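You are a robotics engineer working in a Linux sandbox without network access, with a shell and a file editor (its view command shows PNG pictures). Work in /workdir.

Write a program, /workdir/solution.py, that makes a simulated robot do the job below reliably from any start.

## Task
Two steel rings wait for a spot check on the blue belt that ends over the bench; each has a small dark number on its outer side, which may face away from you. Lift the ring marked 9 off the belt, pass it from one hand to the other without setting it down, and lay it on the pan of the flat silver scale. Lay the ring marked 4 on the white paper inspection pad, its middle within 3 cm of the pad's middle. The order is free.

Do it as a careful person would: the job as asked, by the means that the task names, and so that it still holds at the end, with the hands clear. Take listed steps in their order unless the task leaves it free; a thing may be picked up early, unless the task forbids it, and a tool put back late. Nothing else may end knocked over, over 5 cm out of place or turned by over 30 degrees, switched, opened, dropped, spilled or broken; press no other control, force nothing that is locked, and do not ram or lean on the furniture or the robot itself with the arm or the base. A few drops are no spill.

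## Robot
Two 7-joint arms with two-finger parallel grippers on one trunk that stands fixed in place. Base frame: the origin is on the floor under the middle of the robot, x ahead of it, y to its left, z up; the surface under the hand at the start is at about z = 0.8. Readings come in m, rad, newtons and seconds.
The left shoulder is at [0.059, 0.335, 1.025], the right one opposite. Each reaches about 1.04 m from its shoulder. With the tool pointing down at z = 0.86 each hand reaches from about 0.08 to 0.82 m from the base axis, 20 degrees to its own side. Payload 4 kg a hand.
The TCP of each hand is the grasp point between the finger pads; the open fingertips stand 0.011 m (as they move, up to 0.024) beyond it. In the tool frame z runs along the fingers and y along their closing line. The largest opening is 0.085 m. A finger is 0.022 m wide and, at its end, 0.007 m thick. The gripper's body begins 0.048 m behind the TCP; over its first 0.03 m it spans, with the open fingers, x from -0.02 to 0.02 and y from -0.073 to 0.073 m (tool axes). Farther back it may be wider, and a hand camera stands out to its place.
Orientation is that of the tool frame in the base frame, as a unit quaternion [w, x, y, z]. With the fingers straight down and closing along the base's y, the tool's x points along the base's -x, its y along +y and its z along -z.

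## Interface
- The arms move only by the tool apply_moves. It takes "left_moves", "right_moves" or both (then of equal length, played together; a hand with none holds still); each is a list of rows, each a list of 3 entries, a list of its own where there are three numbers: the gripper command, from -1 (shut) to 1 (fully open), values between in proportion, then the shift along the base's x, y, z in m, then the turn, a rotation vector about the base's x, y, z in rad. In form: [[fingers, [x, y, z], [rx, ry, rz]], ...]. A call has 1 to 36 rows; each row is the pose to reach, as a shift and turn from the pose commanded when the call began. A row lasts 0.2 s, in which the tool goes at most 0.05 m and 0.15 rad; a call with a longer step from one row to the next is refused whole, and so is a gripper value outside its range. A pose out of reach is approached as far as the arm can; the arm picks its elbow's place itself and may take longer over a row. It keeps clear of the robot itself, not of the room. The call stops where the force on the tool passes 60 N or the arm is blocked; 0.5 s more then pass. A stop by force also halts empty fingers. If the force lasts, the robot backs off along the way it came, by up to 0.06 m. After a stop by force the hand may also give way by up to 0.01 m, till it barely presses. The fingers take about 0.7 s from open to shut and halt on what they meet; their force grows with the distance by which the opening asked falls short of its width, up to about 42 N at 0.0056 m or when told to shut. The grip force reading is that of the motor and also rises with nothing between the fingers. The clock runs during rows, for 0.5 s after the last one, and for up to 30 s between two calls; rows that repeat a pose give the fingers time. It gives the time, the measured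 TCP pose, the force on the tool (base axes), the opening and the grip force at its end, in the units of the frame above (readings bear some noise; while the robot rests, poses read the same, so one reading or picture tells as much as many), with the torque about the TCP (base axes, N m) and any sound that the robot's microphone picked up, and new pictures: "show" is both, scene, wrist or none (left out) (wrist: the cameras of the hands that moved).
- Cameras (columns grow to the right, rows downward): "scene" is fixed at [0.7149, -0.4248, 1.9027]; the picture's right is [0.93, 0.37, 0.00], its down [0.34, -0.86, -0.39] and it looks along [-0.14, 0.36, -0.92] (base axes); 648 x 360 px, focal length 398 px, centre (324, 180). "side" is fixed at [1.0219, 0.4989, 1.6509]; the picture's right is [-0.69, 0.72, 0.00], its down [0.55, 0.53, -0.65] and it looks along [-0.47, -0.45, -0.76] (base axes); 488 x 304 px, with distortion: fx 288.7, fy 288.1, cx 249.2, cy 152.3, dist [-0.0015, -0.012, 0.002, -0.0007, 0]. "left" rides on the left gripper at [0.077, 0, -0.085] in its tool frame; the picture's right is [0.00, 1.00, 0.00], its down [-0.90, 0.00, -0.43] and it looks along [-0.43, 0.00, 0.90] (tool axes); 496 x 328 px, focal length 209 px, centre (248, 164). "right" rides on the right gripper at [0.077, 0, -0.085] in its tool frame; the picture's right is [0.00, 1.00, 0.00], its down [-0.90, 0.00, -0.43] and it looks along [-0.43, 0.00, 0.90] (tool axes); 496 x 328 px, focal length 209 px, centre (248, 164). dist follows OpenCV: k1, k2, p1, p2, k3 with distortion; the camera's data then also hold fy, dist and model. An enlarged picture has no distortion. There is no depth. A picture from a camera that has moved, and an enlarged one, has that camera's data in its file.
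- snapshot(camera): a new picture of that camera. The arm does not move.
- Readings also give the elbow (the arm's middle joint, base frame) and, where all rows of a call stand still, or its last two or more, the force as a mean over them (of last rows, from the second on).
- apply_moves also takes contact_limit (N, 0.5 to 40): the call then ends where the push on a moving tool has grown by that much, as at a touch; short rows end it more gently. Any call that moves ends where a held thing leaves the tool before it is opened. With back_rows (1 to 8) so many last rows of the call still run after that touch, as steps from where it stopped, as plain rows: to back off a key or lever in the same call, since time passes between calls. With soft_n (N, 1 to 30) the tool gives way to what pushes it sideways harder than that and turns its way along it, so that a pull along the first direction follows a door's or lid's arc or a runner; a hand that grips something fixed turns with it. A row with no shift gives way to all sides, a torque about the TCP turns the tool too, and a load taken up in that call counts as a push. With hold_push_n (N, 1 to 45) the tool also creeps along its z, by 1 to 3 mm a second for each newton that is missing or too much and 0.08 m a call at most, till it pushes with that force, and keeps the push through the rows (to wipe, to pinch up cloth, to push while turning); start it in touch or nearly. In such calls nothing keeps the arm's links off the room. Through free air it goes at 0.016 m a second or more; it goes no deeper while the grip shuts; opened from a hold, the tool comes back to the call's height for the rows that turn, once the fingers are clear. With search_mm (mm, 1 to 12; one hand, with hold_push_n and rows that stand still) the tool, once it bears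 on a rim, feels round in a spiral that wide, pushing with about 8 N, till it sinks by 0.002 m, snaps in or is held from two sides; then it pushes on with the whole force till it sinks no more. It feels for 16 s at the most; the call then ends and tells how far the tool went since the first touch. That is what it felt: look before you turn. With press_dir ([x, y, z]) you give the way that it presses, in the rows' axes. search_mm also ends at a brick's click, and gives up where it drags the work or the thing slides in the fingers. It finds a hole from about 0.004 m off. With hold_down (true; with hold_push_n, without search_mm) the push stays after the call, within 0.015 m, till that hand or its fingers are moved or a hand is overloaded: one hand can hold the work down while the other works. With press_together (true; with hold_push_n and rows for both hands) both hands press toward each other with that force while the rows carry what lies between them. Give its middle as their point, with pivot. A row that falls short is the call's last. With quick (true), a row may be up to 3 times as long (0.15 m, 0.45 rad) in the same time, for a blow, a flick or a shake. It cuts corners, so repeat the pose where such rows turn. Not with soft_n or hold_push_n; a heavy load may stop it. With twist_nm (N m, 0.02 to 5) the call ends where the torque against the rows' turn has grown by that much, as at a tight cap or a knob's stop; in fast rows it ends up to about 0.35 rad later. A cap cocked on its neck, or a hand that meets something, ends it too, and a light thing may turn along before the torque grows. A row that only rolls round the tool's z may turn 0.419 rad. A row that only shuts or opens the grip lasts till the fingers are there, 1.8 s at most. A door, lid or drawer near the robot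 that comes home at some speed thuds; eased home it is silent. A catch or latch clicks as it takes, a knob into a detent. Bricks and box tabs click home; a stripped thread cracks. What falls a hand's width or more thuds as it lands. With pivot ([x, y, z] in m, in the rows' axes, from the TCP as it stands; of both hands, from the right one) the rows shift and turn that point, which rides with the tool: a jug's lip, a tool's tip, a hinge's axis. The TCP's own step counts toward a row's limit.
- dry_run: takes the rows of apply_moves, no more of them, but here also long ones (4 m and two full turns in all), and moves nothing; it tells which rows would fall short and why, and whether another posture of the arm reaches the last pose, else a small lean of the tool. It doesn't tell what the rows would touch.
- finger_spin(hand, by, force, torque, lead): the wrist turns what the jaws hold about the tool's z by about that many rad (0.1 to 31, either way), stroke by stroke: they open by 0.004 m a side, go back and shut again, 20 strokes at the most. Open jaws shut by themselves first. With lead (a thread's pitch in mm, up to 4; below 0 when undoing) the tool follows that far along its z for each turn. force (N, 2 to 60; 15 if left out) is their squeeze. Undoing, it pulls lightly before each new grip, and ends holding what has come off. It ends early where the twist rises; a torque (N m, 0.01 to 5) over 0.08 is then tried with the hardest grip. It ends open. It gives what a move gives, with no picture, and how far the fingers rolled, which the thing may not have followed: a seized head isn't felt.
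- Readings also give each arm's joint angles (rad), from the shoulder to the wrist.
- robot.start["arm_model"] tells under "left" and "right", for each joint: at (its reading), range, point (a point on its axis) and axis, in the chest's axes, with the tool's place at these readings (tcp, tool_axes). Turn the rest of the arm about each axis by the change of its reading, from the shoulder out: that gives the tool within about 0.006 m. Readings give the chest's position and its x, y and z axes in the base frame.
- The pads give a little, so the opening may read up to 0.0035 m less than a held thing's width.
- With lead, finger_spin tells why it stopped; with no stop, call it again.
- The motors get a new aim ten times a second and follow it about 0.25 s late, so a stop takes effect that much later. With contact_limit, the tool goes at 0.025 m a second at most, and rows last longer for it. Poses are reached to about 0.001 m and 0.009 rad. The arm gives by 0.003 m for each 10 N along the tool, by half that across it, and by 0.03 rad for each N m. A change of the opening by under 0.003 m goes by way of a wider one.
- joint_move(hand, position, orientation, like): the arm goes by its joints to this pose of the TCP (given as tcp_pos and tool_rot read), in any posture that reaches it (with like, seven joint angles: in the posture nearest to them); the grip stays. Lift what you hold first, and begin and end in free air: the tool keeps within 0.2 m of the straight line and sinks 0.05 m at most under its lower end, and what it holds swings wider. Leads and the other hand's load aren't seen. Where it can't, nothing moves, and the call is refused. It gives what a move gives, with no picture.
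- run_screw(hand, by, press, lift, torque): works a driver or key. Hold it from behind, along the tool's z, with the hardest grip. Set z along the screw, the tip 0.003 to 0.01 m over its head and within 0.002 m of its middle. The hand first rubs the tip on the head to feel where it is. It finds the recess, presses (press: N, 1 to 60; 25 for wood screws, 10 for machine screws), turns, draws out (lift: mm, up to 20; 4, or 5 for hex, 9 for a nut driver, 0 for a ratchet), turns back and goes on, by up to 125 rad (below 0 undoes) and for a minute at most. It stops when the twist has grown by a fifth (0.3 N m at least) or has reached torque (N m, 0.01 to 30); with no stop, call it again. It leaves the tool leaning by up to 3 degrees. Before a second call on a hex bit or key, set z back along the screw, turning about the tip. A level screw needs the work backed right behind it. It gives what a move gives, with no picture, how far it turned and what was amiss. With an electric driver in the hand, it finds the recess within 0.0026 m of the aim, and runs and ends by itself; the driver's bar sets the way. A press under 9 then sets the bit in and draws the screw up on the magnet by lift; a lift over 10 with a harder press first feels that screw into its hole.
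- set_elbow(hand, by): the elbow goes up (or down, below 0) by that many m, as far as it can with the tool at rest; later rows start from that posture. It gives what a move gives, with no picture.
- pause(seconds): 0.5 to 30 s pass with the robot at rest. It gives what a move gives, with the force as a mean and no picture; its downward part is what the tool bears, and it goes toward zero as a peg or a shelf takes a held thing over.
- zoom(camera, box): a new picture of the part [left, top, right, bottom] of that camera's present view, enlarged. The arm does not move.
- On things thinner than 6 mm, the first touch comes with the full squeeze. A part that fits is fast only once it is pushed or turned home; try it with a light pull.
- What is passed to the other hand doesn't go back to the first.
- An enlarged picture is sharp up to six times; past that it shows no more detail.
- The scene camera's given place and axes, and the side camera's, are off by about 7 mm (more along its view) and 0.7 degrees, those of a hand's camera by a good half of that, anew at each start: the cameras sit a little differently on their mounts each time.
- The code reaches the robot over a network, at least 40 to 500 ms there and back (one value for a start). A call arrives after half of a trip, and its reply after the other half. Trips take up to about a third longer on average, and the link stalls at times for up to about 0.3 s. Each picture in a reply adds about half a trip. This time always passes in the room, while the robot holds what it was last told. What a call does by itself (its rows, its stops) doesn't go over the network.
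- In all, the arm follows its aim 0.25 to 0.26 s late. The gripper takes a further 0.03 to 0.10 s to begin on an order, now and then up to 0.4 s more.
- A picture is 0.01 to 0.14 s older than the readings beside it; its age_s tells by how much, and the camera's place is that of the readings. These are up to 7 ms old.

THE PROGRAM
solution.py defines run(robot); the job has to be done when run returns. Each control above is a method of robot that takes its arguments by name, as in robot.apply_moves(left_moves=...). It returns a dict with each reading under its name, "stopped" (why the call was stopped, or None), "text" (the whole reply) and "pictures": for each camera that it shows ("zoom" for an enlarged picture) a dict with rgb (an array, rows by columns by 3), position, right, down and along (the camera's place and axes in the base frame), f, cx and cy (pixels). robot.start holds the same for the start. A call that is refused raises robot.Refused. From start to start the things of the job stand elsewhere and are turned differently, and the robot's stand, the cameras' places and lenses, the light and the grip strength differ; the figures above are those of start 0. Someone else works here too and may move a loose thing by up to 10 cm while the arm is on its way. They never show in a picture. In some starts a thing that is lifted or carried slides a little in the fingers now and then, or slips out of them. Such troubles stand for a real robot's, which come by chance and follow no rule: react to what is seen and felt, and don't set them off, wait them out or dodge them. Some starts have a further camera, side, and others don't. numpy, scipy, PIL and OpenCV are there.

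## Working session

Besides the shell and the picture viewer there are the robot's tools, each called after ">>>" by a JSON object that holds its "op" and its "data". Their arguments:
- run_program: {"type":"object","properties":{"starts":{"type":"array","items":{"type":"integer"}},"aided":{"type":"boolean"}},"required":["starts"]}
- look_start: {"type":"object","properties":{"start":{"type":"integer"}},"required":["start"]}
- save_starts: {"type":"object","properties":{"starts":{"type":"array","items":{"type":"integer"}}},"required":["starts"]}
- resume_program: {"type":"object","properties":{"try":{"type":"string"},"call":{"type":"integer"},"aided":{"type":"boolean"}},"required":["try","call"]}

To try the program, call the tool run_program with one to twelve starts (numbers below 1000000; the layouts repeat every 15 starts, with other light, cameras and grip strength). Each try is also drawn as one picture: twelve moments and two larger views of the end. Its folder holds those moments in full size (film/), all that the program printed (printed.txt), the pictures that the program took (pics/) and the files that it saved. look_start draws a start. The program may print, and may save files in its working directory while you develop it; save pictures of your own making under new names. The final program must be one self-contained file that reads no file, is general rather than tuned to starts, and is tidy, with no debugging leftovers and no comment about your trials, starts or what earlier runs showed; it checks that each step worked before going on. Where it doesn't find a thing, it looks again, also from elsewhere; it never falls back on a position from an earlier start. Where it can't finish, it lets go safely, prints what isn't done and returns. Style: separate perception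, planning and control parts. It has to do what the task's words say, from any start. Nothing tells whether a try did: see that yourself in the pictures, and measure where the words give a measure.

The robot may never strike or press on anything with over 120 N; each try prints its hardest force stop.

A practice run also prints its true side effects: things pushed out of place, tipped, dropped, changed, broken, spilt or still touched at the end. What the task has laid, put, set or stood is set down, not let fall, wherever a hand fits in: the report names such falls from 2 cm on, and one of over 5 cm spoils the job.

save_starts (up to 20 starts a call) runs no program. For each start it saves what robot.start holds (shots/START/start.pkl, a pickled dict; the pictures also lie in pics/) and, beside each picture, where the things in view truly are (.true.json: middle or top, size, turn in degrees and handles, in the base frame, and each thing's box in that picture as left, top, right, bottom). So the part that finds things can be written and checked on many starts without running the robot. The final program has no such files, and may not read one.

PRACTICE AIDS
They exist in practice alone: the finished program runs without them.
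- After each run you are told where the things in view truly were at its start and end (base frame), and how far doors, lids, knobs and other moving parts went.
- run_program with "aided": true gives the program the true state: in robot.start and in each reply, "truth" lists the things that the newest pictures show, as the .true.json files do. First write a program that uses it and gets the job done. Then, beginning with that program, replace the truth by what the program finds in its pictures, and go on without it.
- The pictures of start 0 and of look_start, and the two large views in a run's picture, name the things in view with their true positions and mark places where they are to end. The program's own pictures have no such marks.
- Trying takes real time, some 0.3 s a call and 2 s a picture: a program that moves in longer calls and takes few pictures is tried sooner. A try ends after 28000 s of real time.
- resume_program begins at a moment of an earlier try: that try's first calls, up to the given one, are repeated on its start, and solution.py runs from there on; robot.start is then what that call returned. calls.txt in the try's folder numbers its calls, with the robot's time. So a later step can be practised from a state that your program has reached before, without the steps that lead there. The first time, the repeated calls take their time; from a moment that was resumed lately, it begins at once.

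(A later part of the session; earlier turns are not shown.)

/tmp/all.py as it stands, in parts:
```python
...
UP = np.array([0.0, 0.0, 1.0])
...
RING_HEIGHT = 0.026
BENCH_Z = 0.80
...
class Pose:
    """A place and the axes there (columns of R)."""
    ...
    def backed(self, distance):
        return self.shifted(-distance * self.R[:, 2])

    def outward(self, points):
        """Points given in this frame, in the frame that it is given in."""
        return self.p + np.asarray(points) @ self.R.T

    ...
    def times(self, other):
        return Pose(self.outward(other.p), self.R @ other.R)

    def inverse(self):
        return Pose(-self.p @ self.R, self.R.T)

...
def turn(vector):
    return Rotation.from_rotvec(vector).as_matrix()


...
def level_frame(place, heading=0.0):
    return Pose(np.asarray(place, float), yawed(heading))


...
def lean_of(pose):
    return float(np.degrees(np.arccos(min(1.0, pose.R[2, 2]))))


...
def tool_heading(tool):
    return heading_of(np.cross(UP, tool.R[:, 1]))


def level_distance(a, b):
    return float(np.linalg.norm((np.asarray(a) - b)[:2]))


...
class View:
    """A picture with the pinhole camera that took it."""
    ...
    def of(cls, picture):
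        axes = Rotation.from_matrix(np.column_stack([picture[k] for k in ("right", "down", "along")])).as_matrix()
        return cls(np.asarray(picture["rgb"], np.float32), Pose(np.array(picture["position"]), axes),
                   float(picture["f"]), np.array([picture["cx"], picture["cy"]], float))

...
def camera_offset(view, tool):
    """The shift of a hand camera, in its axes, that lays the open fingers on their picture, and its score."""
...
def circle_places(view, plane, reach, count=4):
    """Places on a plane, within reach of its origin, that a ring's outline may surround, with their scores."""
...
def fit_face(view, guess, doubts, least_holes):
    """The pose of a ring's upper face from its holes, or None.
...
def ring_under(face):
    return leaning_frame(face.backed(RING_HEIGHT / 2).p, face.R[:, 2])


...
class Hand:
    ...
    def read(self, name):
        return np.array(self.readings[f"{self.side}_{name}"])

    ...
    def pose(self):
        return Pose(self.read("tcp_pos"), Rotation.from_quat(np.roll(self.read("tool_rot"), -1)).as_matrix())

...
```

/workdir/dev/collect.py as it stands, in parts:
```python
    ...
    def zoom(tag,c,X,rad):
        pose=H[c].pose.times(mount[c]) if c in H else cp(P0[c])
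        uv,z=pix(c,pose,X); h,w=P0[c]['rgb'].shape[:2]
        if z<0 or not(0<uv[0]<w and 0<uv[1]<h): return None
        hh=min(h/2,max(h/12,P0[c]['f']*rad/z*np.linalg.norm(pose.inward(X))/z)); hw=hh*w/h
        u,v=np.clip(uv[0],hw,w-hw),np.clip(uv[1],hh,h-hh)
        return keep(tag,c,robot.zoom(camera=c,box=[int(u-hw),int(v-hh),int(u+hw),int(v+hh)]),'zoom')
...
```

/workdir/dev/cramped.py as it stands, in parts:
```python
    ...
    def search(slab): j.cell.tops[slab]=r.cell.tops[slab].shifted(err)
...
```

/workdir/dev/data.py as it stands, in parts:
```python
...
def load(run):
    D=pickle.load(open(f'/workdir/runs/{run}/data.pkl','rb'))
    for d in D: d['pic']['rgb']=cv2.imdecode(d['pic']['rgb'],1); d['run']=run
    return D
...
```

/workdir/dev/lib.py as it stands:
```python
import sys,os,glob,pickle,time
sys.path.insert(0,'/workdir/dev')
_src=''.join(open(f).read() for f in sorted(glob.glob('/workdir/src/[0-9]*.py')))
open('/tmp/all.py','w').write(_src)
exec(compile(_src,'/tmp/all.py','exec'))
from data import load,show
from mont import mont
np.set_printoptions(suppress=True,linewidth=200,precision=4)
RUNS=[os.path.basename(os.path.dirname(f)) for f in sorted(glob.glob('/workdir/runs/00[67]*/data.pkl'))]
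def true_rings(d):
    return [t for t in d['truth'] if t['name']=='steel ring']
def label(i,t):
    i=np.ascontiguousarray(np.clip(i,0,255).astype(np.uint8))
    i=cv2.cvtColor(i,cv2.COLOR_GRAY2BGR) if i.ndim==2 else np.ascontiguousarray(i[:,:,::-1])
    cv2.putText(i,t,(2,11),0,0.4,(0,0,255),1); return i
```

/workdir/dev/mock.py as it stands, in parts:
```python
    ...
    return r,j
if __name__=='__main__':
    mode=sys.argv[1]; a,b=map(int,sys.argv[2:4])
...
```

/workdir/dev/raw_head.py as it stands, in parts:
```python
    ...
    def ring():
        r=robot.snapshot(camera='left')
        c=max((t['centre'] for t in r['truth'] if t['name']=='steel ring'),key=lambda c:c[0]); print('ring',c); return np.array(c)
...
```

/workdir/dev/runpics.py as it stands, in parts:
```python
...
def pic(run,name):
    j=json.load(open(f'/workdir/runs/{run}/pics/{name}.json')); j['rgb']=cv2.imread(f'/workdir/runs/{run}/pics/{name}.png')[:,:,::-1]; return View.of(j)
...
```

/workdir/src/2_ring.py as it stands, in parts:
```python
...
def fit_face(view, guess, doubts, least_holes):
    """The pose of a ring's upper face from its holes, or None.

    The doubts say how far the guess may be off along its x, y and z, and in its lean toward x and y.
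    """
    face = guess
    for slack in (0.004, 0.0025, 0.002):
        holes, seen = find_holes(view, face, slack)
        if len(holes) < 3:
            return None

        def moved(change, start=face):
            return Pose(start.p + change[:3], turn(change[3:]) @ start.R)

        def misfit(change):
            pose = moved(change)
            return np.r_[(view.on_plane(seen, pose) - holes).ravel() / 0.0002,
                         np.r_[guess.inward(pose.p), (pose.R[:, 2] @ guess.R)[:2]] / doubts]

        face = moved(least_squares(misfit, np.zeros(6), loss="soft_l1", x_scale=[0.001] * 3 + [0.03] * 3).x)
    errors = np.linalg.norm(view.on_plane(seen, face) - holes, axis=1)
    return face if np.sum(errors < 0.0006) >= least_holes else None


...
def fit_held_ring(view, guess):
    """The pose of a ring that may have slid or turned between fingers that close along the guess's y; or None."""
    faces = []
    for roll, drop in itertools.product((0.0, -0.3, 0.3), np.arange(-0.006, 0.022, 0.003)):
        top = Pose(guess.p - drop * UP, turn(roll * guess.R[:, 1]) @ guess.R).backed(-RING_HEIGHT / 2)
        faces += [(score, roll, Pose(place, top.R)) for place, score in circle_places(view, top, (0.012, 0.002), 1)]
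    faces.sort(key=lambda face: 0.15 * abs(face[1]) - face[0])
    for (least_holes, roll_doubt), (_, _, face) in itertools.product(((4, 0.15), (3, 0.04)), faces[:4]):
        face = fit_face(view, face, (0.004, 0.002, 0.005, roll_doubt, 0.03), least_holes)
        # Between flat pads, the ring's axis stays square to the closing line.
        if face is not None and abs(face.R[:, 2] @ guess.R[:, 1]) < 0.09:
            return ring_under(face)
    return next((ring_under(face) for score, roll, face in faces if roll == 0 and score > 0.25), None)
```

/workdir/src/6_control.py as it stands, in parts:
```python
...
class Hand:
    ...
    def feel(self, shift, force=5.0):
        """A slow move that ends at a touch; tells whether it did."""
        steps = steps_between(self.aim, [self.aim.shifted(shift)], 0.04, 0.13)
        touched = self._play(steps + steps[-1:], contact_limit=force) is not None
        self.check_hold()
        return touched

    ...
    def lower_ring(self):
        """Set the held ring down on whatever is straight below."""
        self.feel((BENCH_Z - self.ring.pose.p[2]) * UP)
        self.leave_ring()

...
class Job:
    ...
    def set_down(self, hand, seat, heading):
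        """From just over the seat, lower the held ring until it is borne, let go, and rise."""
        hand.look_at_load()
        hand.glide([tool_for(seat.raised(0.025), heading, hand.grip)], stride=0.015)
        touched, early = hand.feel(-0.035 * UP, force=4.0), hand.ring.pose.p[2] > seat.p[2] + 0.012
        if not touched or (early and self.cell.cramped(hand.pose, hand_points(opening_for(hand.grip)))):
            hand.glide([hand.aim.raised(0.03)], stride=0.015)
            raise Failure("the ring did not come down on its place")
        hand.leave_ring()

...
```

View /workdir/runs/037_start3/film.png

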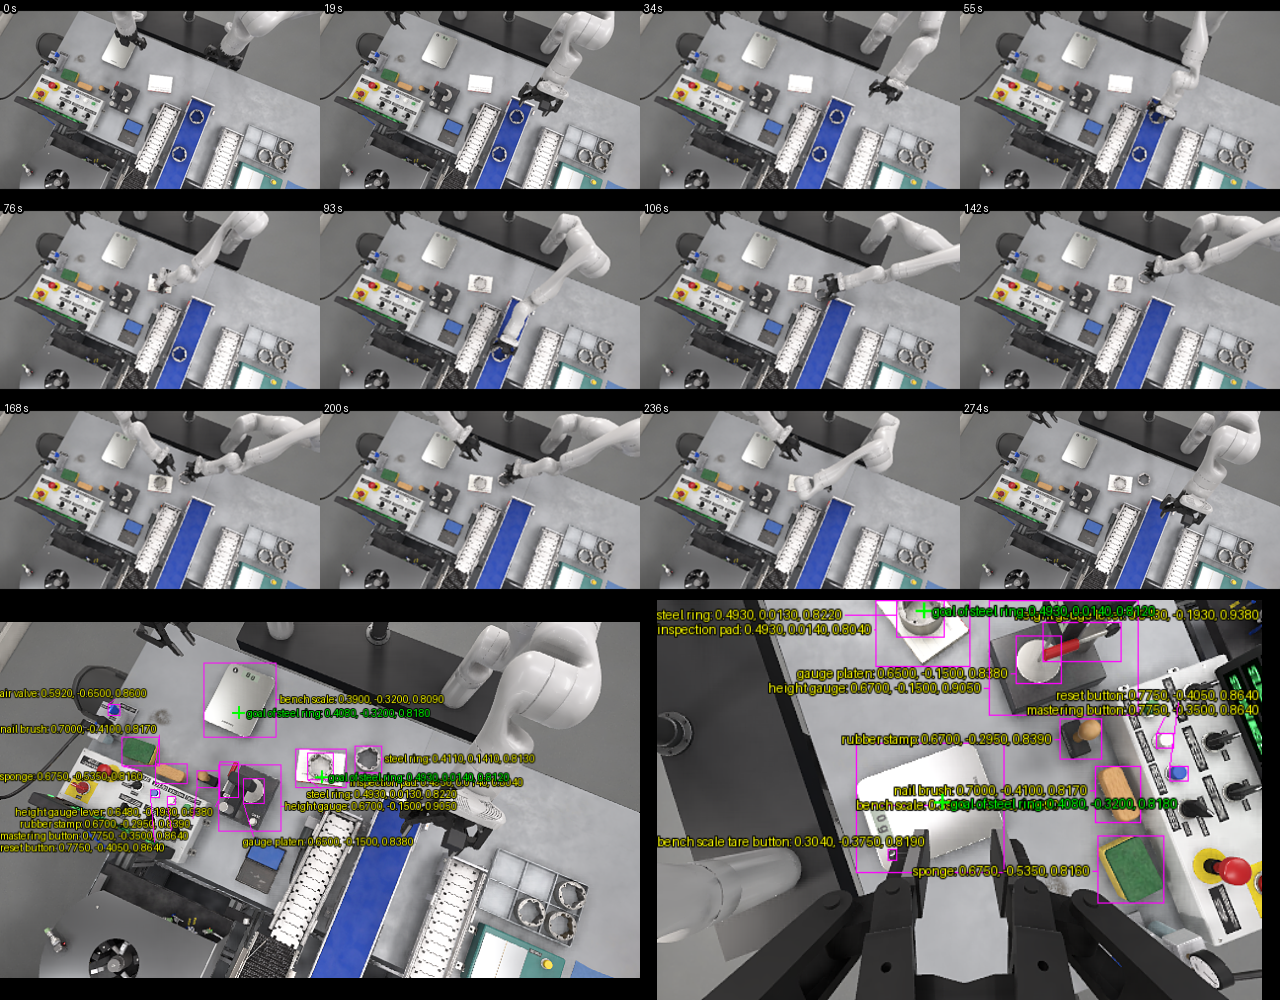

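```bash
cd /workdir/dev && cat > heldset.py <<'E'
from runpics import *
def mount(side):
    st=pickle.load(open('/workdir/shots/0/start.pkl','rb'))
    return st
Ms=[]
for n in (0,3,7):
    st=pickle.load(open(f'/workdir/shots/{n}/start.pkl','rb'))
    for side in ('left','right'):
        tool=Pose(np.array(st[side+'_tcp_pos']),Rotation.from_quat(np.roll(st[side+'_tool_rot'],-1)).as_matrix())
        M=tool.inverse().times(View.of(st['pictures'][side]).pose); print(n,side,M.p,M.R[:,2])
E
python3 heldset.py; for f in ../runs/*/trace.txt; do d=$(dirname $f); echo $(basename $d) $(grep -c fit_held_ring $f) $(( $(grep -cE "fit_held_ring|fit_ring|camera_offset" $f) - 2 - $(ls $d/pics/*zoom.png | wc -l) )); done | awk '$2>0' | tr '\n' ';'
```

```text
0 left [ 0.0766 -0.0009 -0.0845] [-0.4297  0.0003  0.903 ]
0 right [ 0.0769  0.0007 -0.0842] [-0.4296  0.0004  0.903 ]
3 left [ 0.0768  0.0011 -0.0848] [-0.4311 -0.0002  0.9023]
3 right [ 0.0768 -0.0005 -0.0841] [-0.4306 -0.0002  0.9026]
7 left [ 0.0756  0.0006 -0.0845] [-0.4306  0.001   0.9025]
7 right [ 0.0772 -0.0007 -0.084 ] [-0.4304  0.0012  0.9026]
013_start23 11 0;013_start24 11 0;013_start27 11 0;013_start39 11 0;015_start2 11 0;015_start3 10 0;015_start5 11 0;016_start1 11 0;016_start6 11 0;016_start7 11 0;016_start8 11 0;017_start40 11 0;017_start41 11 0;017_start42 11 0;017_start43 11 0;017_start44 11 0;017_start45 11 0;017_start46 11 0;017_start47 11 0;017_start48 11 0;017_start49 11 0;017_start50 11 0;017_start51 11 0;019_start56 11 0;019_start63 11 0;020_start13 11 0;020_start14 11 0;020_start2 11 0;020_start3 10 0;020_start7 11 0;020_start8 11 0;022_start73 11 0;023_start13 12 0;023_start7 11 0;030_start99 8 -1;031_start0 11 0;031_start12 11 0;031_start4 11 0;031_start9 11 0;033_start12 11 0;033_start24 11 0;033_start27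 11 0;033_start6 11 0;036_start11 10 0;036_start2 10 0;036_start3 8 0;036_start4 10 0;036_start5 11 0;036_start6 10 0;037_start10 11 0;037_start12 10 0;037_start3 19 0;037_start7 10 0;037_start8 11 0;037_start9 11 0;ls: cannot access '../runs/014_start1/pics/*zoom.png': No such file or directory
ls: cannot access '../runs/014_start2/pics/*zoom.png': No such file or directory
ls: cannot access '../runs/014_start3/pics/*zoom.png': No such file or directory
ls: cannot access '../runs/014_start5/pics/*zoom.png': No such file or directory
```

```bash
cd /workdir/dev && cat > heldset.py <<'E'
from runpics import *
st=pickle.load(open('/workdir/shots/0/start.pkl','rb'))
tool=Pose(np.array(st['left_tcp_pos']),Rotation.from_quat(np.roll(st['left_tool_rot'],-1)).as_matrix())
M=tool.inverse().times(View.of(st['pictures']['left']).pose)
out=[]
for f in sorted(glob.glob('/workdir/runs/*/trace.txt')):
    run=f.split('/')[-2]; L=open(f).read().split('\n')
    Z=[os.path.basename(x)[:-4] for x in sorted(glob.glob(f'/workdir/runs/{run}/pics/*zoom.png'))]
    idx=[i for i,l in enumerate(L) if re.search('fit_ring|fit_held_ring|camera_offset',l)][2:]
    if len(idx)!=len(Z) or not any('fit_held' in l for l in L): continue
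    off={}
    for side,z in zip(('right','left'),Z):
        v=pic(run,z); off[side]=camera_offset(v,v.pose.times(M.inverse()))[0]
    fresh={'left':True,'right':True}; last=0; first={}
    for i,z in zip(idx,Z):
        if 'fit_held_ring' not in L[i]: continue
        side=L[i+1].split()[1]; v=pic(run,z); tool=v.pose.times(M.inverse())
        g=np.array([float(x) for x in re.search(r'P\[(.*?)\]',L[i]).group(1).split()])
        m=re.search(r'\[(.*)\] tilt([\d.]+) roll(-?[\d.]+)',L[i+1]); lean=float(re.search(r'lean([\d.]+)',L[i]).group(1))
        new=any(l.startswith('>> pick') for l in L[last:i]) or side not in first; last=i
        if new: first={side:1} if side=='left' else {**first,side:1}
        out.append(dict(run=run,z=z,side=side,cam=Pose(v.pose.outward(off[side]),v.pose.R).__dict__,tool=tool.__dict__,guess=g,lean=lean,new=new,
                        grip=np.array([float(x) for x in m[1].split()]),tilt=float(m[2]),roll=float(m[3]),none='None' in L[i]))
pickle.dump(out,open('held.pkl','wb')); print(len(out))
E
export OMP_NUM_THREADS=1; time python3 heldset.py
cat > held1.py <<'E'
from runpics import *
D=pickle.load(open('held.pkl','rb'))
def view(d): return replace(pic(d['run'],d['z']),pose=Pose(**d['cam']))
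def guess(d): return level_frame(d['guess'],tool_heading(Pose(**d['tool'])))
def parts(view,guess):
    faces=[]
    for roll, drop in itertools.product((0.0, -0.3, 0.3), np.arange(-0.006, 0.022, 0.003)):
        top = Pose(guess.p - drop * UP, turn(roll * guess.R[:, 1]) @ guess.R).backed(-RING_HEIGHT / 2)
        faces += [(score, roll, Pose(place, top.R)) for place, score in circle_places(view, top, (0.012, 0.002), 1)]
    faces.sort(key=lambda face: 0.15 * abs(face[1]) - face[0])
    outline=next(((score,ring_under(face)) for score, roll, face in faces if roll == 0), None)
    for (least_holes, roll_doubt), (_, _, face) in itertools.product(((4, 0.15), (3, 0.04)), faces[:4]):
        face = fit_face(view, face, (0.004, 0.002, 0.005, roll_doubt, 0.03), least_holes)
        if face is not None and abs(face.R[:, 2] @ guess.R[:, 1]) < 0.09: return least_holes,ring_under(face),outline
    return 0,None,outline
if __name__=='__main__':
    R=[]
    for k,d in enumerate(D):
        g=guess(d); n,r,o=parts(view(d),g)
        R.append((k,n,abs(d['grip'][1])>15,d['side']=='right',np.nan if r is None else (r.p-g.p)[2]*1000,np.nan if r is None else lean_of(r),*( (o[0],(o[1].p-g.p)[2]*1000) if o else (0,np.nan))))
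    np.save('held1.npy',np.array(R,float))
E
time timeout 480 python3 held1.py
```

```text
592
real	0m40.736s
user	0m33.711s
sys	0m7.251s

real	2m54.839s
user	2m47.717s
sys	0m6.801s
```

```bash
cd /workdir/dev && cat > held2.py <<'E'
from held1 import *
R=np.load('held1.npy')
for wall in (0,1):
  for right in (0,1):
    S=R[(R[:,2]==wall)&(R[:,3]==right)]
    print('wall',wall,'right',right,len(S),'branches',[(n,int((S[:,1]==n).sum())) for n in (4,3,0)])
    H=S[S[:,1]>0]
    if len(H): print('   dz',np.percentile(H[:,4],[0,1,50,99,100]).round(1),'lean',np.percentile(H[:,5],[50,90,99,100]).round(1),'outline-holes',np.nanpercentile(H[:,7]-H[:,4],[0,1,10,50,90,99,100]).round(1),'score',np.percentile(H[:,6],[0,10,50,100]).round(2))
for r in R[(R[:,1]==0)|(abs(R[:,7]-R[:,4])>6)|(r4:=abs(R[:,4])>6)]:
    d=D[int(r[0])]; print(int(r[0]),d['run'],d['z'],d['side'],d['grip'],d['tilt'],'holes',int(r[1]),r[4:].round(2))
E
python3 held2.py
```

```text
wall 0 right 0 368 branches [(4, 366), (3, 2), (0, 0)]
   dz [-10.3  -7.8   0.6   1.8   2.1] lean [ 0.4  1.1  2.5 33.1] outline-holes [-4.4 -3.6 -1.3 -0.6  0.2  1.9  2.1] score [0.37 0.45 0.56 0.67]
wall 0 right 1 10 branches [(4, 10), (3, 0), (0, 0)]
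   dz [-9.3 -9.  -0.7  1.2  1.2] lean [0.3 1.1 1.2 1.2] outline-holes [-1.1 -1.  -0.7  0.4  1.7  1.8  1.8] score [0.49 0.54 0.6  0.66]
wall 1 right 0 67 branches [(4, 23), (3, 26), (0, 18)]
   dz [-1.  -0.7  0.4  2.1  2.2] lean [0.5 1.4 3.  3.5] outline-holes [-12.7 -10.4  -6.4  -0.4   2.4   3.1   3.4] score [0.2  0.26 0.38 0.44]
wall 1 right 1 147 branches [(4, 66), (3, 70), (0, 11)]
   dz [-3.1 -2.9 -0.3  3.1  4.2] lean [ 0.7  2.2  8.  10. ] outline-holes [-4.8 -3.7 -2.6 -0.3  0.7  1.8  2.7] score [0.29 0.33 0.43 0.53]
23 013_start27 055_zoom left [-11.8  -0.2  11.6] 58.2 holes 4 [ -7.79  33.06   0.56 -12.  ]
43 013_start39 106_zoom right [ -6.5 -31.5  19.7] 23.7 holes 0 [  nan   nan  0.44 -3.  ]
51 015_start2 081_zoom left [-6.1 32.9 18.2] 28.3 holes 0 [ nan  nan 0.22 0.  ]
53 015_start2 098_zoom right [-7.3 32.2 17.4] 42.0 holes 0 [ nan  nan 0.41 0.  ]
98 016_start7 037_zoom left [ -4.2 -33.2  16.2] 15.2 holes 3 [ 1.98  0.39  0.35 -6.  ]
99 016_start7 040_zoom left [ -4.  -33.3  16.5] 15.0 holes 3 [ 0.2   0.28  0.4  -6.  ]
109 016_start8 054_zoom left [-2.9  0.  15.9] 24.1 holes 4 [ -9.74   0.97   0.4  -12.  ]
134 017_start41 090_zoom left [-2.6  0.1 18.3] 52.3 holes 4 [-9.42  1.18  0.58 -9.  ]
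233 017_start50 091_zoom left [-3.1 -0.1 14. ] 53.0 holes 4 [-6.08  0.3   0.59 -6.  ]
284 020_start13 127_zoom right [ -6.1 -32.5  16.8] 25.9 holes 0 [ nan  nan 0.45 3.  ]
296 020_start2 039_zoom left [ -5.3 -33.5  17.7] 40.2 holes 0 [ nan  nan 0.38 3.  ]
297 020_start2 042_zoom left [ -6.3 -31.5  17.7] 40.2 holes 0 [ nan  nan 0.37 0.  ]
298 020_start2 046_zoom left [ -6.3 -31.5  14.7] 40.2 holes 0 [ nan  nan 0.44 3.  ]
304 020_start2 092_zoom right [ -5.6 -32.1  20.6] 35.0 holes 0 [ nan  nan 0.31 0.  ]
305 020_start2 097_zoom right [ -6.6 -32.1  17.6] 35.0 holes 0 [ nan  nan 0.43 3.  ]
373 031_start0 036_zoom left [-3.4  0.2 17.2] 24.9 holes 4 [-7.9   0.27  0.44 -9.  ]
414 031_start9 126_zoom right [ -6.1 -32.9  18.2] 27.8 holes 0 [ nan  nan 0.35 0.  ]
416 031_start9 136_zoom right [ -6.4 -33.   18. ] 27.8 holes 0 [ nan  nan 0.46 0.  ]
420 033_start12 102_zoom left [-2.4  0.  17.2] 51.7 holes 4 [-10.29   1.35   0.61  -9.  ]
484 036_start3 099_zoom left [ -7.2 -32.1  17.8] 40.1 holes 3 [ 1.46  0.34  0.34 -6.  ]
485 036_start3 103_zoom left [ -7.2 -32.   18. ] 40.1 holes 3 [ 0.41  0.31  0.35 -6.  ]
486 036_start3 106_zoom left [ -7.2 -32.   18. ] 40.0 holes 3 [ 0.44  0.35  0.36 -6.  ]
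487 036_start3 108_zoom left [ -7.2 -32.   18. ] 39.9 holes 3 [ 0.46  0.24  0.25 -6.  ]
506 036_start5 081_zoom left [ -6.8 -32.   16.8] 40.5 holes 3 [  0.7    0.52   0.25 -12.  ]
529 037_start10 151_zoom right [-2.6 -0.7 16.6] 25.6 holes 4 [-9.33  1.23  0.49 -9.  ]
538 037_start12 198_zoom right [ -7.6 -31.2  23. ] 34.8 holes 0 [  nan   nan  0.29 -3.  ]
539 037_start12 203_zoom right [ -8.6 -32.2  23. ] 34.8 holes 0 [nan nan 0.4 3. ]
547 037_start3 110_zoom left [ -9.8 -29.9  36. ] 34.4 holes 0 [ nan  nan 0.26 3.  ]
548 037_start3 117_zoom left [ -8.8 -29.9  39. ] 34.4 holes 0 [  nan   nan  0.35 -3.  ]
549 037_start3 119_zoom left [ -9.8 -30.9  39. ] 34.4 holes 0 [ nan  nan 0.34 0.  ]
550 037_start3 127_zoom left [ -8.8 -29.9  39. ] 34.4 holes 0 [ nan  nan 0.33 0.  ]
551 037_start3 129_zoom left [ -9.8 -29.9  39. ] 34.4 holes 0 [ nan  nan 0.32 0.  ]
552 037_start3 139_zoom left [ -6.8 -27.9  42. ] 34.4 holes 0 [  nan   nan  0.29 -3.  ]
553 037_start3 144_zoom left [ -7.8 -27.9  39. ] 34.4 holes 0 [ nan  nan 0.28 0.  ]
554 037_start3 151_zoom left [ -6.8 -27.9  42. ] 34.4 holes 0 [ nan  nan  0.3 -3. ]
555 037_start3 157_zoom left [ -7.8 -27.9  42. ] 34.4 holes 0 [ nan  nan 0.28 0.  ]
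556 037_start3 162_zoom left [ -7.8 -27.9  39. ] 34.4 holes 0 [ nan  nan 0.28 3.  ]
557 037_start3 168_zoom left [ -7.8 -29.9  42. ] 34.4 holes 0 [  nan   nan  0.32 -3.  ]
558 037_start3 174_zoom left [ -8.8 -29.9  39. ] 34.4 holes 0 [nan nan 0.3 6. ]
559 037_start3 180_zoom left [ -8.8 -29.9  39. ] 34.4 holes 0 [ nan  nan 0.29 0.  ]
566 037_start7 103_zoom left [ -8.4 -33.8  18.8] 39.9 holes 0 [ nan  nan 0.28 0.  ]
589 037_start9 083_zoom right [ -4.1 -32.7  18.5] 28.0 holes 0 [ nan  nan 0.34 0.  ]
591 037_start9 093_zoom right [ -6.1 -32.6  18.6] 27.9 holes 0 [ nan  nan 0.46 0.  ]
```

```bash
cd /workdir && python3 - <<'E'
p='src/2_ring.py'; s=open(p).read()
old='''    return next((ring_under(face) for score, roll, face in faces if roll == 0 and score > 0.25), None)
'''
assert old in s; s=s.replace(old,"    return None\n")
old='''        faces += [(score, roll, Pose(place, top.R)) for place, score in circle_places(view, top, (0.012, 0.002), 1)]
    faces.sort(key=lambda face: 0.15 * abs(face[1]) - face[0])
    for (least_holes, roll_doubt), (_, _, face) in itertools.product(((4, 0.15), (3, 0.04)), faces[:4]):
'''
new='''        faces += [(score - 0.15 * abs(roll), Pose(place, top.R))
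                  for place, score in circle_places(view, top, (0.012, 0.002), 1)]
    faces.sort(key=lambda face: -face[0])
    for (least_holes, roll_doubt), (_, face) in itertools.product(((4, 0.15), (3, 0.04)), faces[:4]):
'''
assert old in s; s=s.replace(old,new)
open(p,'w').write(s)
p='src/6_control.py'; s=open(p).read()
old="hand.feel(-0.035 * UP, force=4.0)"; assert old in s; s=s.replace(old,"hand.feel(-0.05 * UP, force=4.0)")
old="self.feel((BENCH_Z - self.ring.pose.p[2]) * UP)"; assert old in s; s=s.replace(old,"self.feel((BENCH_Z - RING_HEIGHT / 2 - self.ring.pose.p[2]) * UP)")
open(p,'w').write(s)
E
cd dev && cat > held3.py <<'E'
from held1 import *
# wall grips, from guesses that are off as after a slide or a poor earlier measurement
rng=np.random.default_rng(1); R=np.load('held1.npy'); E=[]
for k,d in enumerate(D):
    if abs(d['grip'][1])<15 or (d['run']=='037_start3' and k>547): continue
    g=guess(d); v=view(d)
    for dz in (0.0,0.009):
        g2=Pose(g.p+[*rng.normal(0,0.0007,2),dz],g.R@turn(rng.normal(0,0.01,3)))
        r=fit_held_ring(v,g2)
        E.append((k,dz,*((np.nan,)*3 if r is None else (level_distance(r.p,g.p)*1000,(r.p-g.p)[2]*1000,lean_of(r)))))
E=np.array(E)
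for dz in (0,0.009):
    S=E[E[:,1]==dz]; print(dz,len(S),'none',np.isnan(S[:,2]).sum()); print(np.nanpercentile(S[:,2:],[0,1,50,99,100],axis=0).round(1))
for e in E[(E[:,2]>3.5)|(abs(E[:,3])>4.5)|(E[:,4]>6)]: print(D[int(e[0])]['run'],D[int(e[0])]['z'],e.round(3))
E
export OMP_NUM_THREADS=1; timeout 560 python3 held3.py
```

```text
0 202 none 18
[[ 0.1 -3.3  0. ]
 [ 0.2 -3.   0. ]
 [ 1.1 -0.   0.8]
 [ 3.4  2.6  7.8]
 [ 4.   4.3 10. ]]
0.009 202 none 16
[[ 0.1 -3.7  0. ]
 [ 0.1 -3.   0. ]
 [ 1.1 -0.1  0.8]
 [ 4.   3.7 17. ]
 [ 8.2 25.8 40.1]]
015_start2 098_zoom [53.     0.009  3.751 25.824 40.113]
019_start63 097_zoom [272.      0.      3.497  -2.91    9.984]
019_start63 097_zoom [272.      0.009   3.534  -3.021  10.155]
033_start12 126_zoom [426.      0.      2.817  -0.843   8.15 ]
033_start12 126_zoom [426.      0.009   2.842  -0.798   8.172]
033_start24 132_zoom [436.      0.009   8.183  -1.569  31.344]
033_start24 141_zoom [438.      0.009   5.135  -0.651  14.454]
036_start11 142_zoom [469.      0.      3.387  -1.959   7.758]
036_start11 142_zoom [469.      0.009   3.37   -1.996   7.685]
036_start3 099_zoom [484.      0.      4.002   1.59    0.842]
036_start3 099_zoom [484.      0.009   3.832   1.446   0.302]
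```

```bash
cd /workdir && ls && wc -l src/*.py && cat build.sh
```

```text
__pycache__
backup
build.sh
dev
pics
runs
shots
solution.py
src
start0
  120 src/0_head.py
   61 src/1_view.py
  147 src/2_ring.py
   61 src/3_digits.py
  100 src/4_things.py
  416 src/5_plan.py
  734 src/6_control.py
 1639 total
#!/bin/sh
cd /workdir
if [ "$1" = final ]; then cat src/[0-9]*.py > solution.py; else cat src/[0-9]*.py dev/trace.py > solution.py; fi
python3 -m py_compile solution.py
```

```bash
cd /workdir && grep -n "def fit_held_ring" -A90 src/*.py | cut -d- -f3- | head -150
```

```text
src/2_ring.py:134:def fit_held_ring(view, guess):
    """The pose of a ring that may have slid or turned between fingers that close along the guess's y; or None."""
    faces = []
    for roll, drop in itertools.product((0.0, -0.3, 0.3), np.arange(-0.006, 0.022, 0.003)):
        top = Pose(guess.p - drop * UP, turn(roll * guess.R[:, 1]) @ guess.R).backed(-RING_HEIGHT / 2)
        faces += [(score - 0.15 * abs(roll), Pose(place, top.R))
                  for place, score in circle_places(view, top, (0.012, 0.002), 1)]
    faces.sort(key=lambda face: -face[0])
    for (least_holes, roll_doubt), (_, face) in itertools.product(((4, 0.15), (3, 0.04)), faces[:4]):
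        face = fit_face(view, face, (0.004, 0.002, 0.005, roll_doubt, 0.03), least_holes)
        # Between flat pads, the ring's axis stays square to the closing line.
        if face is not None and abs(face.R[:, 2] @ guess.R[:, 1]) < 0.09:
            return ring_under(face)
    return None
```

```bash
cd /workdir && cat src/0_head.py src/1_view.py src/2_ring.py; cat dev/held3.py
```

```text
"""Spot check of two numbered steel rings.

The left hand reads the numbers and takes the rings off the belt across their outer diameter.
It lays ring 4 on the inspection pad and holds ring 9 out to the right hand, which pinches its
wall and lays it on the scale. Lengths are in metres, headings and tilts in degrees.
"""
import functools
import itertools
from contextlib import suppress
from dataclasses import dataclass, replace

import cv2
import numpy as np
from scipy import ndimage
from scipy.optimize import least_squares
from scipy.spatial import cKDTree
from scipy.spatial.transform import Rotation

UP = np.array([0.0, 0.0, 1.0])

RING_RADIUS = 0.040
RING_HEIGHT = 0.026
BENCH_Z = 0.80
BELT_Z = BENCH_Z + 0.08
BELT_WIDTH = 0.12
FULL_OPENING = 0.085
WALL_OPENING = 0.032
PINCH_WIDTH = 0.014
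FINGER_HALF_WIDTH = 0.011
HOVER = 0.032
PASSING_HEIGHT = 0.045


class Failure(Exception):
    """A step that could not be brought to its end."""


class Refusal(Failure):
    """A move that the robot would not begin."""


class Slip(Failure):
    """A ring has left the fingers."""


@dataclass(frozen=True)
class Pose:
    """A place and the axes there (columns of R)."""
    p: np.ndarray
    R: np.ndarray

    def shifted(self, shift):
        return Pose(self.p + shift, self.R)

    def raised(self, height):
        return self.shifted(height * UP)

    def backed(self, distance):
        return self.shifted(-distance * self.R[:, 2])

    def outward(self, points):
        """Points given in this frame, in the frame that it is given in."""
        return self.p + np.asarray(points) @ self.R.T

    def inward(self, points):
        return (np.asarray(points) - self.p) @ self.R

    def times(self, other):
        return Pose(self.outward(other.p), self.R @ other.R)

    def inverse(self):
        return Pose(-self.p @ self.R, self.R.T)

    def way_to(self, other):
        """Shift and rotation vector that lead to the other pose."""
        return other.p - self.p, Rotation.from_matrix(other.R @ self.R.T).as_rotvec()


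def turn(vector):
    return Rotation.from_rotvec(vector).as_matrix()


def bearing(degrees):
    """Level unit vectors that point the given way."""
    angle = np.radians(degrees)
    return np.stack([np.cos(angle), np.sin(angle), np.zeros_like(angle)], -1)


def heading_of(vector):
    return float(np.degrees(np.arctan2(vector[1], vector[0])))


def yawed(degrees):
    return turn(np.radians(degrees) * UP)


def level_frame(place, heading=0.0):
    return Pose(np.asarray(place, float), yawed(heading))


def leaning_frame(place, axis):
    """The frame with this z axis that is turned least from the base's."""
    return Pose(place, Rotation.align_vectors([axis], [UP])[0].as_matrix())


def lean_of(pose):
    return float(np.degrees(np.arccos(min(1.0, pose.R[2, 2]))))


def tool_axes(heading, tilt):
    """Fingers tilted from straight down toward the heading, closing level, camera on top."""
    return yawed(heading) @ turn([0.0, -np.radians(tilt), 0.0]) @ np.diag([1.0, -1.0, -1.0])


def tool_heading(tool):
    return heading_of(np.cross(UP, tool.R[:, 1]))


def level_distance(a, b):
    return float(np.linalg.norm((np.asarray(a) - b)[:2]))


# ---------------------------------------------------------------- perception

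@dataclass(frozen=True)
class View:
    """A picture with the pinhole camera that took it."""
    rgb: np.ndarray
    pose: Pose
    focal: float
    centre: np.ndarray
    hidden: np.ndarray = None

    @classmethod
    def of(cls, picture):
        axes = Rotation.from_matrix(np.column_stack([picture[k] for k in ("right", "down", "along")])).as_matrix()
        return cls(np.asarray(picture["rgb"], np.float32), Pose(np.array(picture["position"]), axes),
                   float(picture["f"]), np.array([picture["cx"], picture["cy"]], float))

    @property
    def size(self):
        return np.array(self.rgb.shape[1::-1])

    def pixels(self, points):
        local = self.pose.inward(points)
        return self.centre + self.focal * local[..., :2] / np.maximum(local[..., 2:], 1e-4)

    def shows(self, points):
        pixels = self.pixels(points)
        inside = np.all((pixels > 1) & (pixels < self.size - 1), -1)
        if self.hidden is None:
            return inside
        columns, rows = np.moveaxis(np.clip(pixels, 0, self.size - 1).astype(int), -1, 0)
        return inside & (self.hidden[rows, columns] == 0)

    def without(self, points):
        """This view with the parts left out that a body of these points hides."""
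        hidden = np.zeros(self.rgb.shape[:2], np.uint8)
        points = points[self.pose.inward(points)[:, 2] > 0.03]
        for pixel, depth in zip(self.pixels(points), self.pose.inward(points)[:, 2]):
            cv2.circle(hidden, (int(pixel[0]), int(pixel[1])), int(0.0036 * self.focal / depth) + 1, 1, -1)
        return replace(self, hidden=hidden)

    def colours(self, points, spacing=0.0):
        """Colours at a two-dimensional array of points that lie that far apart."""
        blur = 0.4 * spacing * self.focal / np.linalg.norm(points.mean((0, 1)) - self.pose.p)
        image = cv2.GaussianBlur(self.rgb, (0, 0), blur) if blur > 0.5 else self.rgb
        where = np.clip(self.pixels(points) - 0.5, -1, self.size).astype(np.float32)
        return cv2.remap(image, where, None, cv2.INTER_LINEAR, borderMode=cv2.BORDER_REPLICATE)

    def on_plane(self, points, plane):
        """Where the lines of sight through the points meet the x-y plane of a pose."""
        eye, rays = plane.inward(self.pose.p), (points - self.pose.p) @ plane.R
        return (eye - rays * eye[2] / rays[..., 2:])[..., :2]


def plane_grid(frame, reach, spacing):
    """Points on a frame's x-y plane, rows along y and columns along x, within reach of its origin."""
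    x, y = (spacing * np.arange(-round(half / spacing), round(half / spacing) + 1)
            for half in np.broadcast_to(reach, 2))
    return frame.outward(np.stack([*np.meshgrid(x, y), np.zeros((len(y), len(x)))], -1))


def log_grey(rgb):
    return np.log(rgb.mean(-1) + 12.0).astype(np.float32)


def edge_field(image, blur, weak):
    """Gradients as complex numbers: of length near 1 at any clear edge, shorter below the weak slope."""
    smooth = cv2.GaussianBlur(image, (0, 0), blur)
    slope = (cv2.Sobel(smooth, cv2.CV_32F, 1, 0) + 1j * cv2.Sobel(smooth, cv2.CV_32F, 0, 1)) / 8
    return slope / np.hypot(np.abs(slope), weak)


def correlate(field, kernel):
    """For each pixel, the sum of the dot products of a complex kernel with the field around it."""
    return sum(cv2.filter2D(part(field).astype(np.float32), -1, part(kernel).astype(np.float32),
                            borderType=cv2.BORDER_CONSTANT) for part in (np.real, np.imag))


def circle_response(field, radius, width, order):
    """How well the field points away from each pixel at that radius (order 2: for squared fields)."""
    span = np.arange(-int(radius + 2 * width) - 1, int(radius + 2 * width) + 2)
    offsets = span[None, :] + 1j * span[:, None]
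    weight = np.exp(-0.5 * ((np.abs(offsets) - radius) / width) ** 2)
    return correlate(field, weight / weight.sum() * np.exp(1j * order * np.angle(offsets)))


def peaks(scores, apart, count):
    """Rows and columns of the highest local maxima."""
    rows, columns = np.nonzero(scores == ndimage.maximum_filter(scores, apart))
    return [(rows[k], columns[k]) for k in np.argsort(-scores[rows, columns])[:count]]


def fingertip_edges():
    """Pairs of points just inside and just outside the dark pads of the open fingers (tool frame)."""
    gap, side, tip, step = FULL_OPENING / 2, FINGER_HALF_WIDTH, 0.011, 0.0004
    edges = [((-0.005, gap, tip), (0.007, gap, tip), (0, 0, 3 * step)),
             ((-side, gap, -0.018), (-side, gap, 0.004), (-3 * step, 0, 0)),
             ((side, gap + 0.0014, -0.025), (side, gap + 0.0014, 0.009), (0, step, 0)),
             ((side, gap + 0.0075, -0.025), (side, gap + 0.0075, -0.006), (0, -step, 0))]
    pairs = np.vstack([np.linspace(a, b, 16)[:, None] + np.outer([-1, 1], out) for a, b, out in edges])
    return np.vstack([pairs, pairs * [1, -1, 1]])


def camera_offset(view, tool):
    """The shift of a hand camera, in its axes, that lays the open fingers on their picture, and its score."""
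    pairs = tool.outward(fingertip_edges()).reshape(-1, 3)
    best = np.zeros(3)
    for reach, spacing, blur in ((0.014, 0.001, 1.5), (0.0015, 0.00025, 0.7)):
        shifts = best + np.array(list(itertools.product(np.arange(-reach, reach + 1e-6, spacing), repeat=3)))
        where = (view.pixels(pairs - (shifts @ view.pose.R.T)[:, None]) - 0.5).astype(np.float32)
        grey = cv2.remap(cv2.GaussianBlur(log_grey(view.rgb), (0, 0), blur), where, None, cv2.INTER_LINEAR,
                         borderMode=cv2.BORDER_REPLICATE)
        scores = np.tanh((grey[:, 1::2] - grey[:, ::2]) / 0.6).mean(1)
        best = shifts[scores.argmax()]
    return best, float(scores.max())


HOLES = 0.034 * bearing(np.arange(60.0, 360.0, 60.0))
HOLE_RADIUS = 0.00225


def circle_places(view, plane, reach, count=4):
    """Places on a plane, within reach of its origin, that a ring's outline may surround, with their scores."""
    spacing, margin = 0.001, 45
    points = plane_grid(plane, np.add(reach, margin * spacing), spacing)
    field = edge_field(log_grey(view.colours(points, spacing)), 0.7, 0.03) * view.shows(points)
    inner = np.s_[margin:-margin, margin:-margin]
    scores = circle_response(field ** 2, (RING_RADIUS - 0.001) / spacing, 1.5, 2)[inner]
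    return [(points[inner][peak], scores[peak]) for peak in peaks(scores, 15, count) if scores[peak] > 0.12]


def find_holes(view, face, slack):
    """The holes seen near those of a ring's upper face at any turn: as on that face, and where they are seen."""
    spacing = 0.0004
    points = plane_grid(face, RING_RADIUS + 0.006, spacing)
    field = edge_field(log_grey(view.colours(points, spacing)), 0.9, 0.06) * view.shows(points)
    radius, half = HOLE_RADIUS / spacing, int(slack / spacing)
    scores = 0.6 * circle_response(field, radius, 0.8, 1) + 0.4 * circle_response(field ** 2, radius, 0.8, 2)

    def cells(holes):
        return tuple(np.round(holes[:, k] / spacing).astype(int) + len(scores) // 2 for k in (1, 0))

    spread = cv2.GaussianBlur(ndimage.maximum_filter(scores, int(1.6 * half)), (0, 0), 3) ** 2
    holes = max((HOLES @ yawed(angle).T for angle in range(0, 360, 2)), key=lambda h: spread[cells(h)].sum())
    found, seen = [], []
    for hole, row, column in zip(holes, *cells(holes)):
        window = np.s_[row - half:row + half + 1, column - half:column + half + 1]
        if scores[window].max() > 0.45:
            weight = np.maximum(scores[window] - 0.8 * scores[window].max(), 0)
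            found.append(hole[:2])
            seen.append(np.tensordot(weight, points[window], 2) / weight.sum())
    return np.array(found), np.array(seen)


def fit_face(view, guess, doubts, least_holes):
    """The pose of a ring's upper face from its holes, or None.

    The doubts say how far the guess may be off along its x, y and z, and in its lean toward x and y.
    """
    face = guess
    for slack in (0.004, 0.0025, 0.002):
        holes, seen = find_holes(view, face, slack)
        if len(holes) < 3:
            return None

        def moved(change, start=face):
            return Pose(start.p + change[:3], turn(change[3:]) @ start.R)

        def misfit(change):
            pose = moved(change)
            return np.r_[(view.on_plane(seen, pose) - holes).ravel() / 0.0002,
                         np.r_[guess.inward(pose.p), (pose.R[:, 2] @ guess.R)[:2]] / doubts]

        face = moved(least_squares(misfit, np.zeros(6), loss="soft_l1", x_scale=[0.001] * 3 + [0.03] * 3).x)
    errors = np.linalg.norm(view.on_plane(seen, face) - holes, axis=1)
    return face if np.sum(errors < 0.0006) >= least_holes else None


def ring_under(face):
    return leaning_frame(face.backed(RING_HEIGHT / 2).p, face.R[:, 2])


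def fit_ring(view, guess, reach):
    """The pose of the middle of a ring that lies within reach of the guess, or None."""
    top = guess.backed(-RING_HEIGHT / 2)
    for place, _ in circle_places(view, top, reach, 3):
        face = fit_face(view, Pose(place, top.R), (1, 1, 0.01, 0.05, 0.05), 4)
        if face is not None:
            return ring_under(face)
    return None


def fit_held_ring(view, guess):
    """The pose of a ring that may have slid or turned between fingers that close along the guess's y; or None."""
    faces = []
    for roll, drop in itertools.product((0.0, -0.3, 0.3), np.arange(-0.006, 0.022, 0.003)):
        top = Pose(guess.p - drop * UP, turn(roll * guess.R[:, 1]) @ guess.R).backed(-RING_HEIGHT / 2)
        faces += [(score - 0.15 * abs(roll), Pose(place, top.R))
                  for place, score in circle_places(view, top, (0.012, 0.002), 1)]
    faces.sort(key=lambda face: -face[0])
    for (least_holes, roll_doubt), (_, face) in itertools.product(((4, 0.15), (3, 0.04)), faces[:4]):
        face = fit_face(view, face, (0.004, 0.002, 0.005, roll_doubt, 0.03), least_holes)
        # Between flat pads, the ring's axis stays square to the closing line.
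        if face is not None and abs(face.R[:, 2] @ guess.R[:, 1]) < 0.09:
            return ring_under(face)
    return None
from held1 import *
# wall grips, from guesses that are off as after a slide or a poor earlier measurement
rng=np.random.default_rng(1); R=np.load('held1.npy'); E=[]
for k,d in enumerate(D):
    if abs(d['grip'][1])<15 or (d['run']=='037_start3' and k>547): continue
    g=guess(d); v=view(d)
    for dz in (0.0,0.009):
        g2=Pose(g.p+[*rng.normal(0,0.0007,2),dz],g.R@turn(rng.normal(0,0.01,3)))
        r=fit_held_ring(v,g2)
        E.append((k,dz,*((np.nan,)*3 if r is None else (level_distance(r.p,g.p)*1000,(r.p-g.p)[2]*1000,lean_of(r)))))
E=np.array(E)
for dz in (0,0.009):
    S=E[E[:,1]==dz]; print(dz,len(S),'none',np.isnan(S[:,2]).sum()); print(np.nanpercentile(S[:,2:],[0,1,50,99,100],axis=0).round(1))
for e in E[(E[:,2]>3.5)|(abs(E[:,3])>4.5)|(E[:,4]>6)]: print(D[int(e[0])]['run'],D[int(e[0])]['z'],e.round(3))
```

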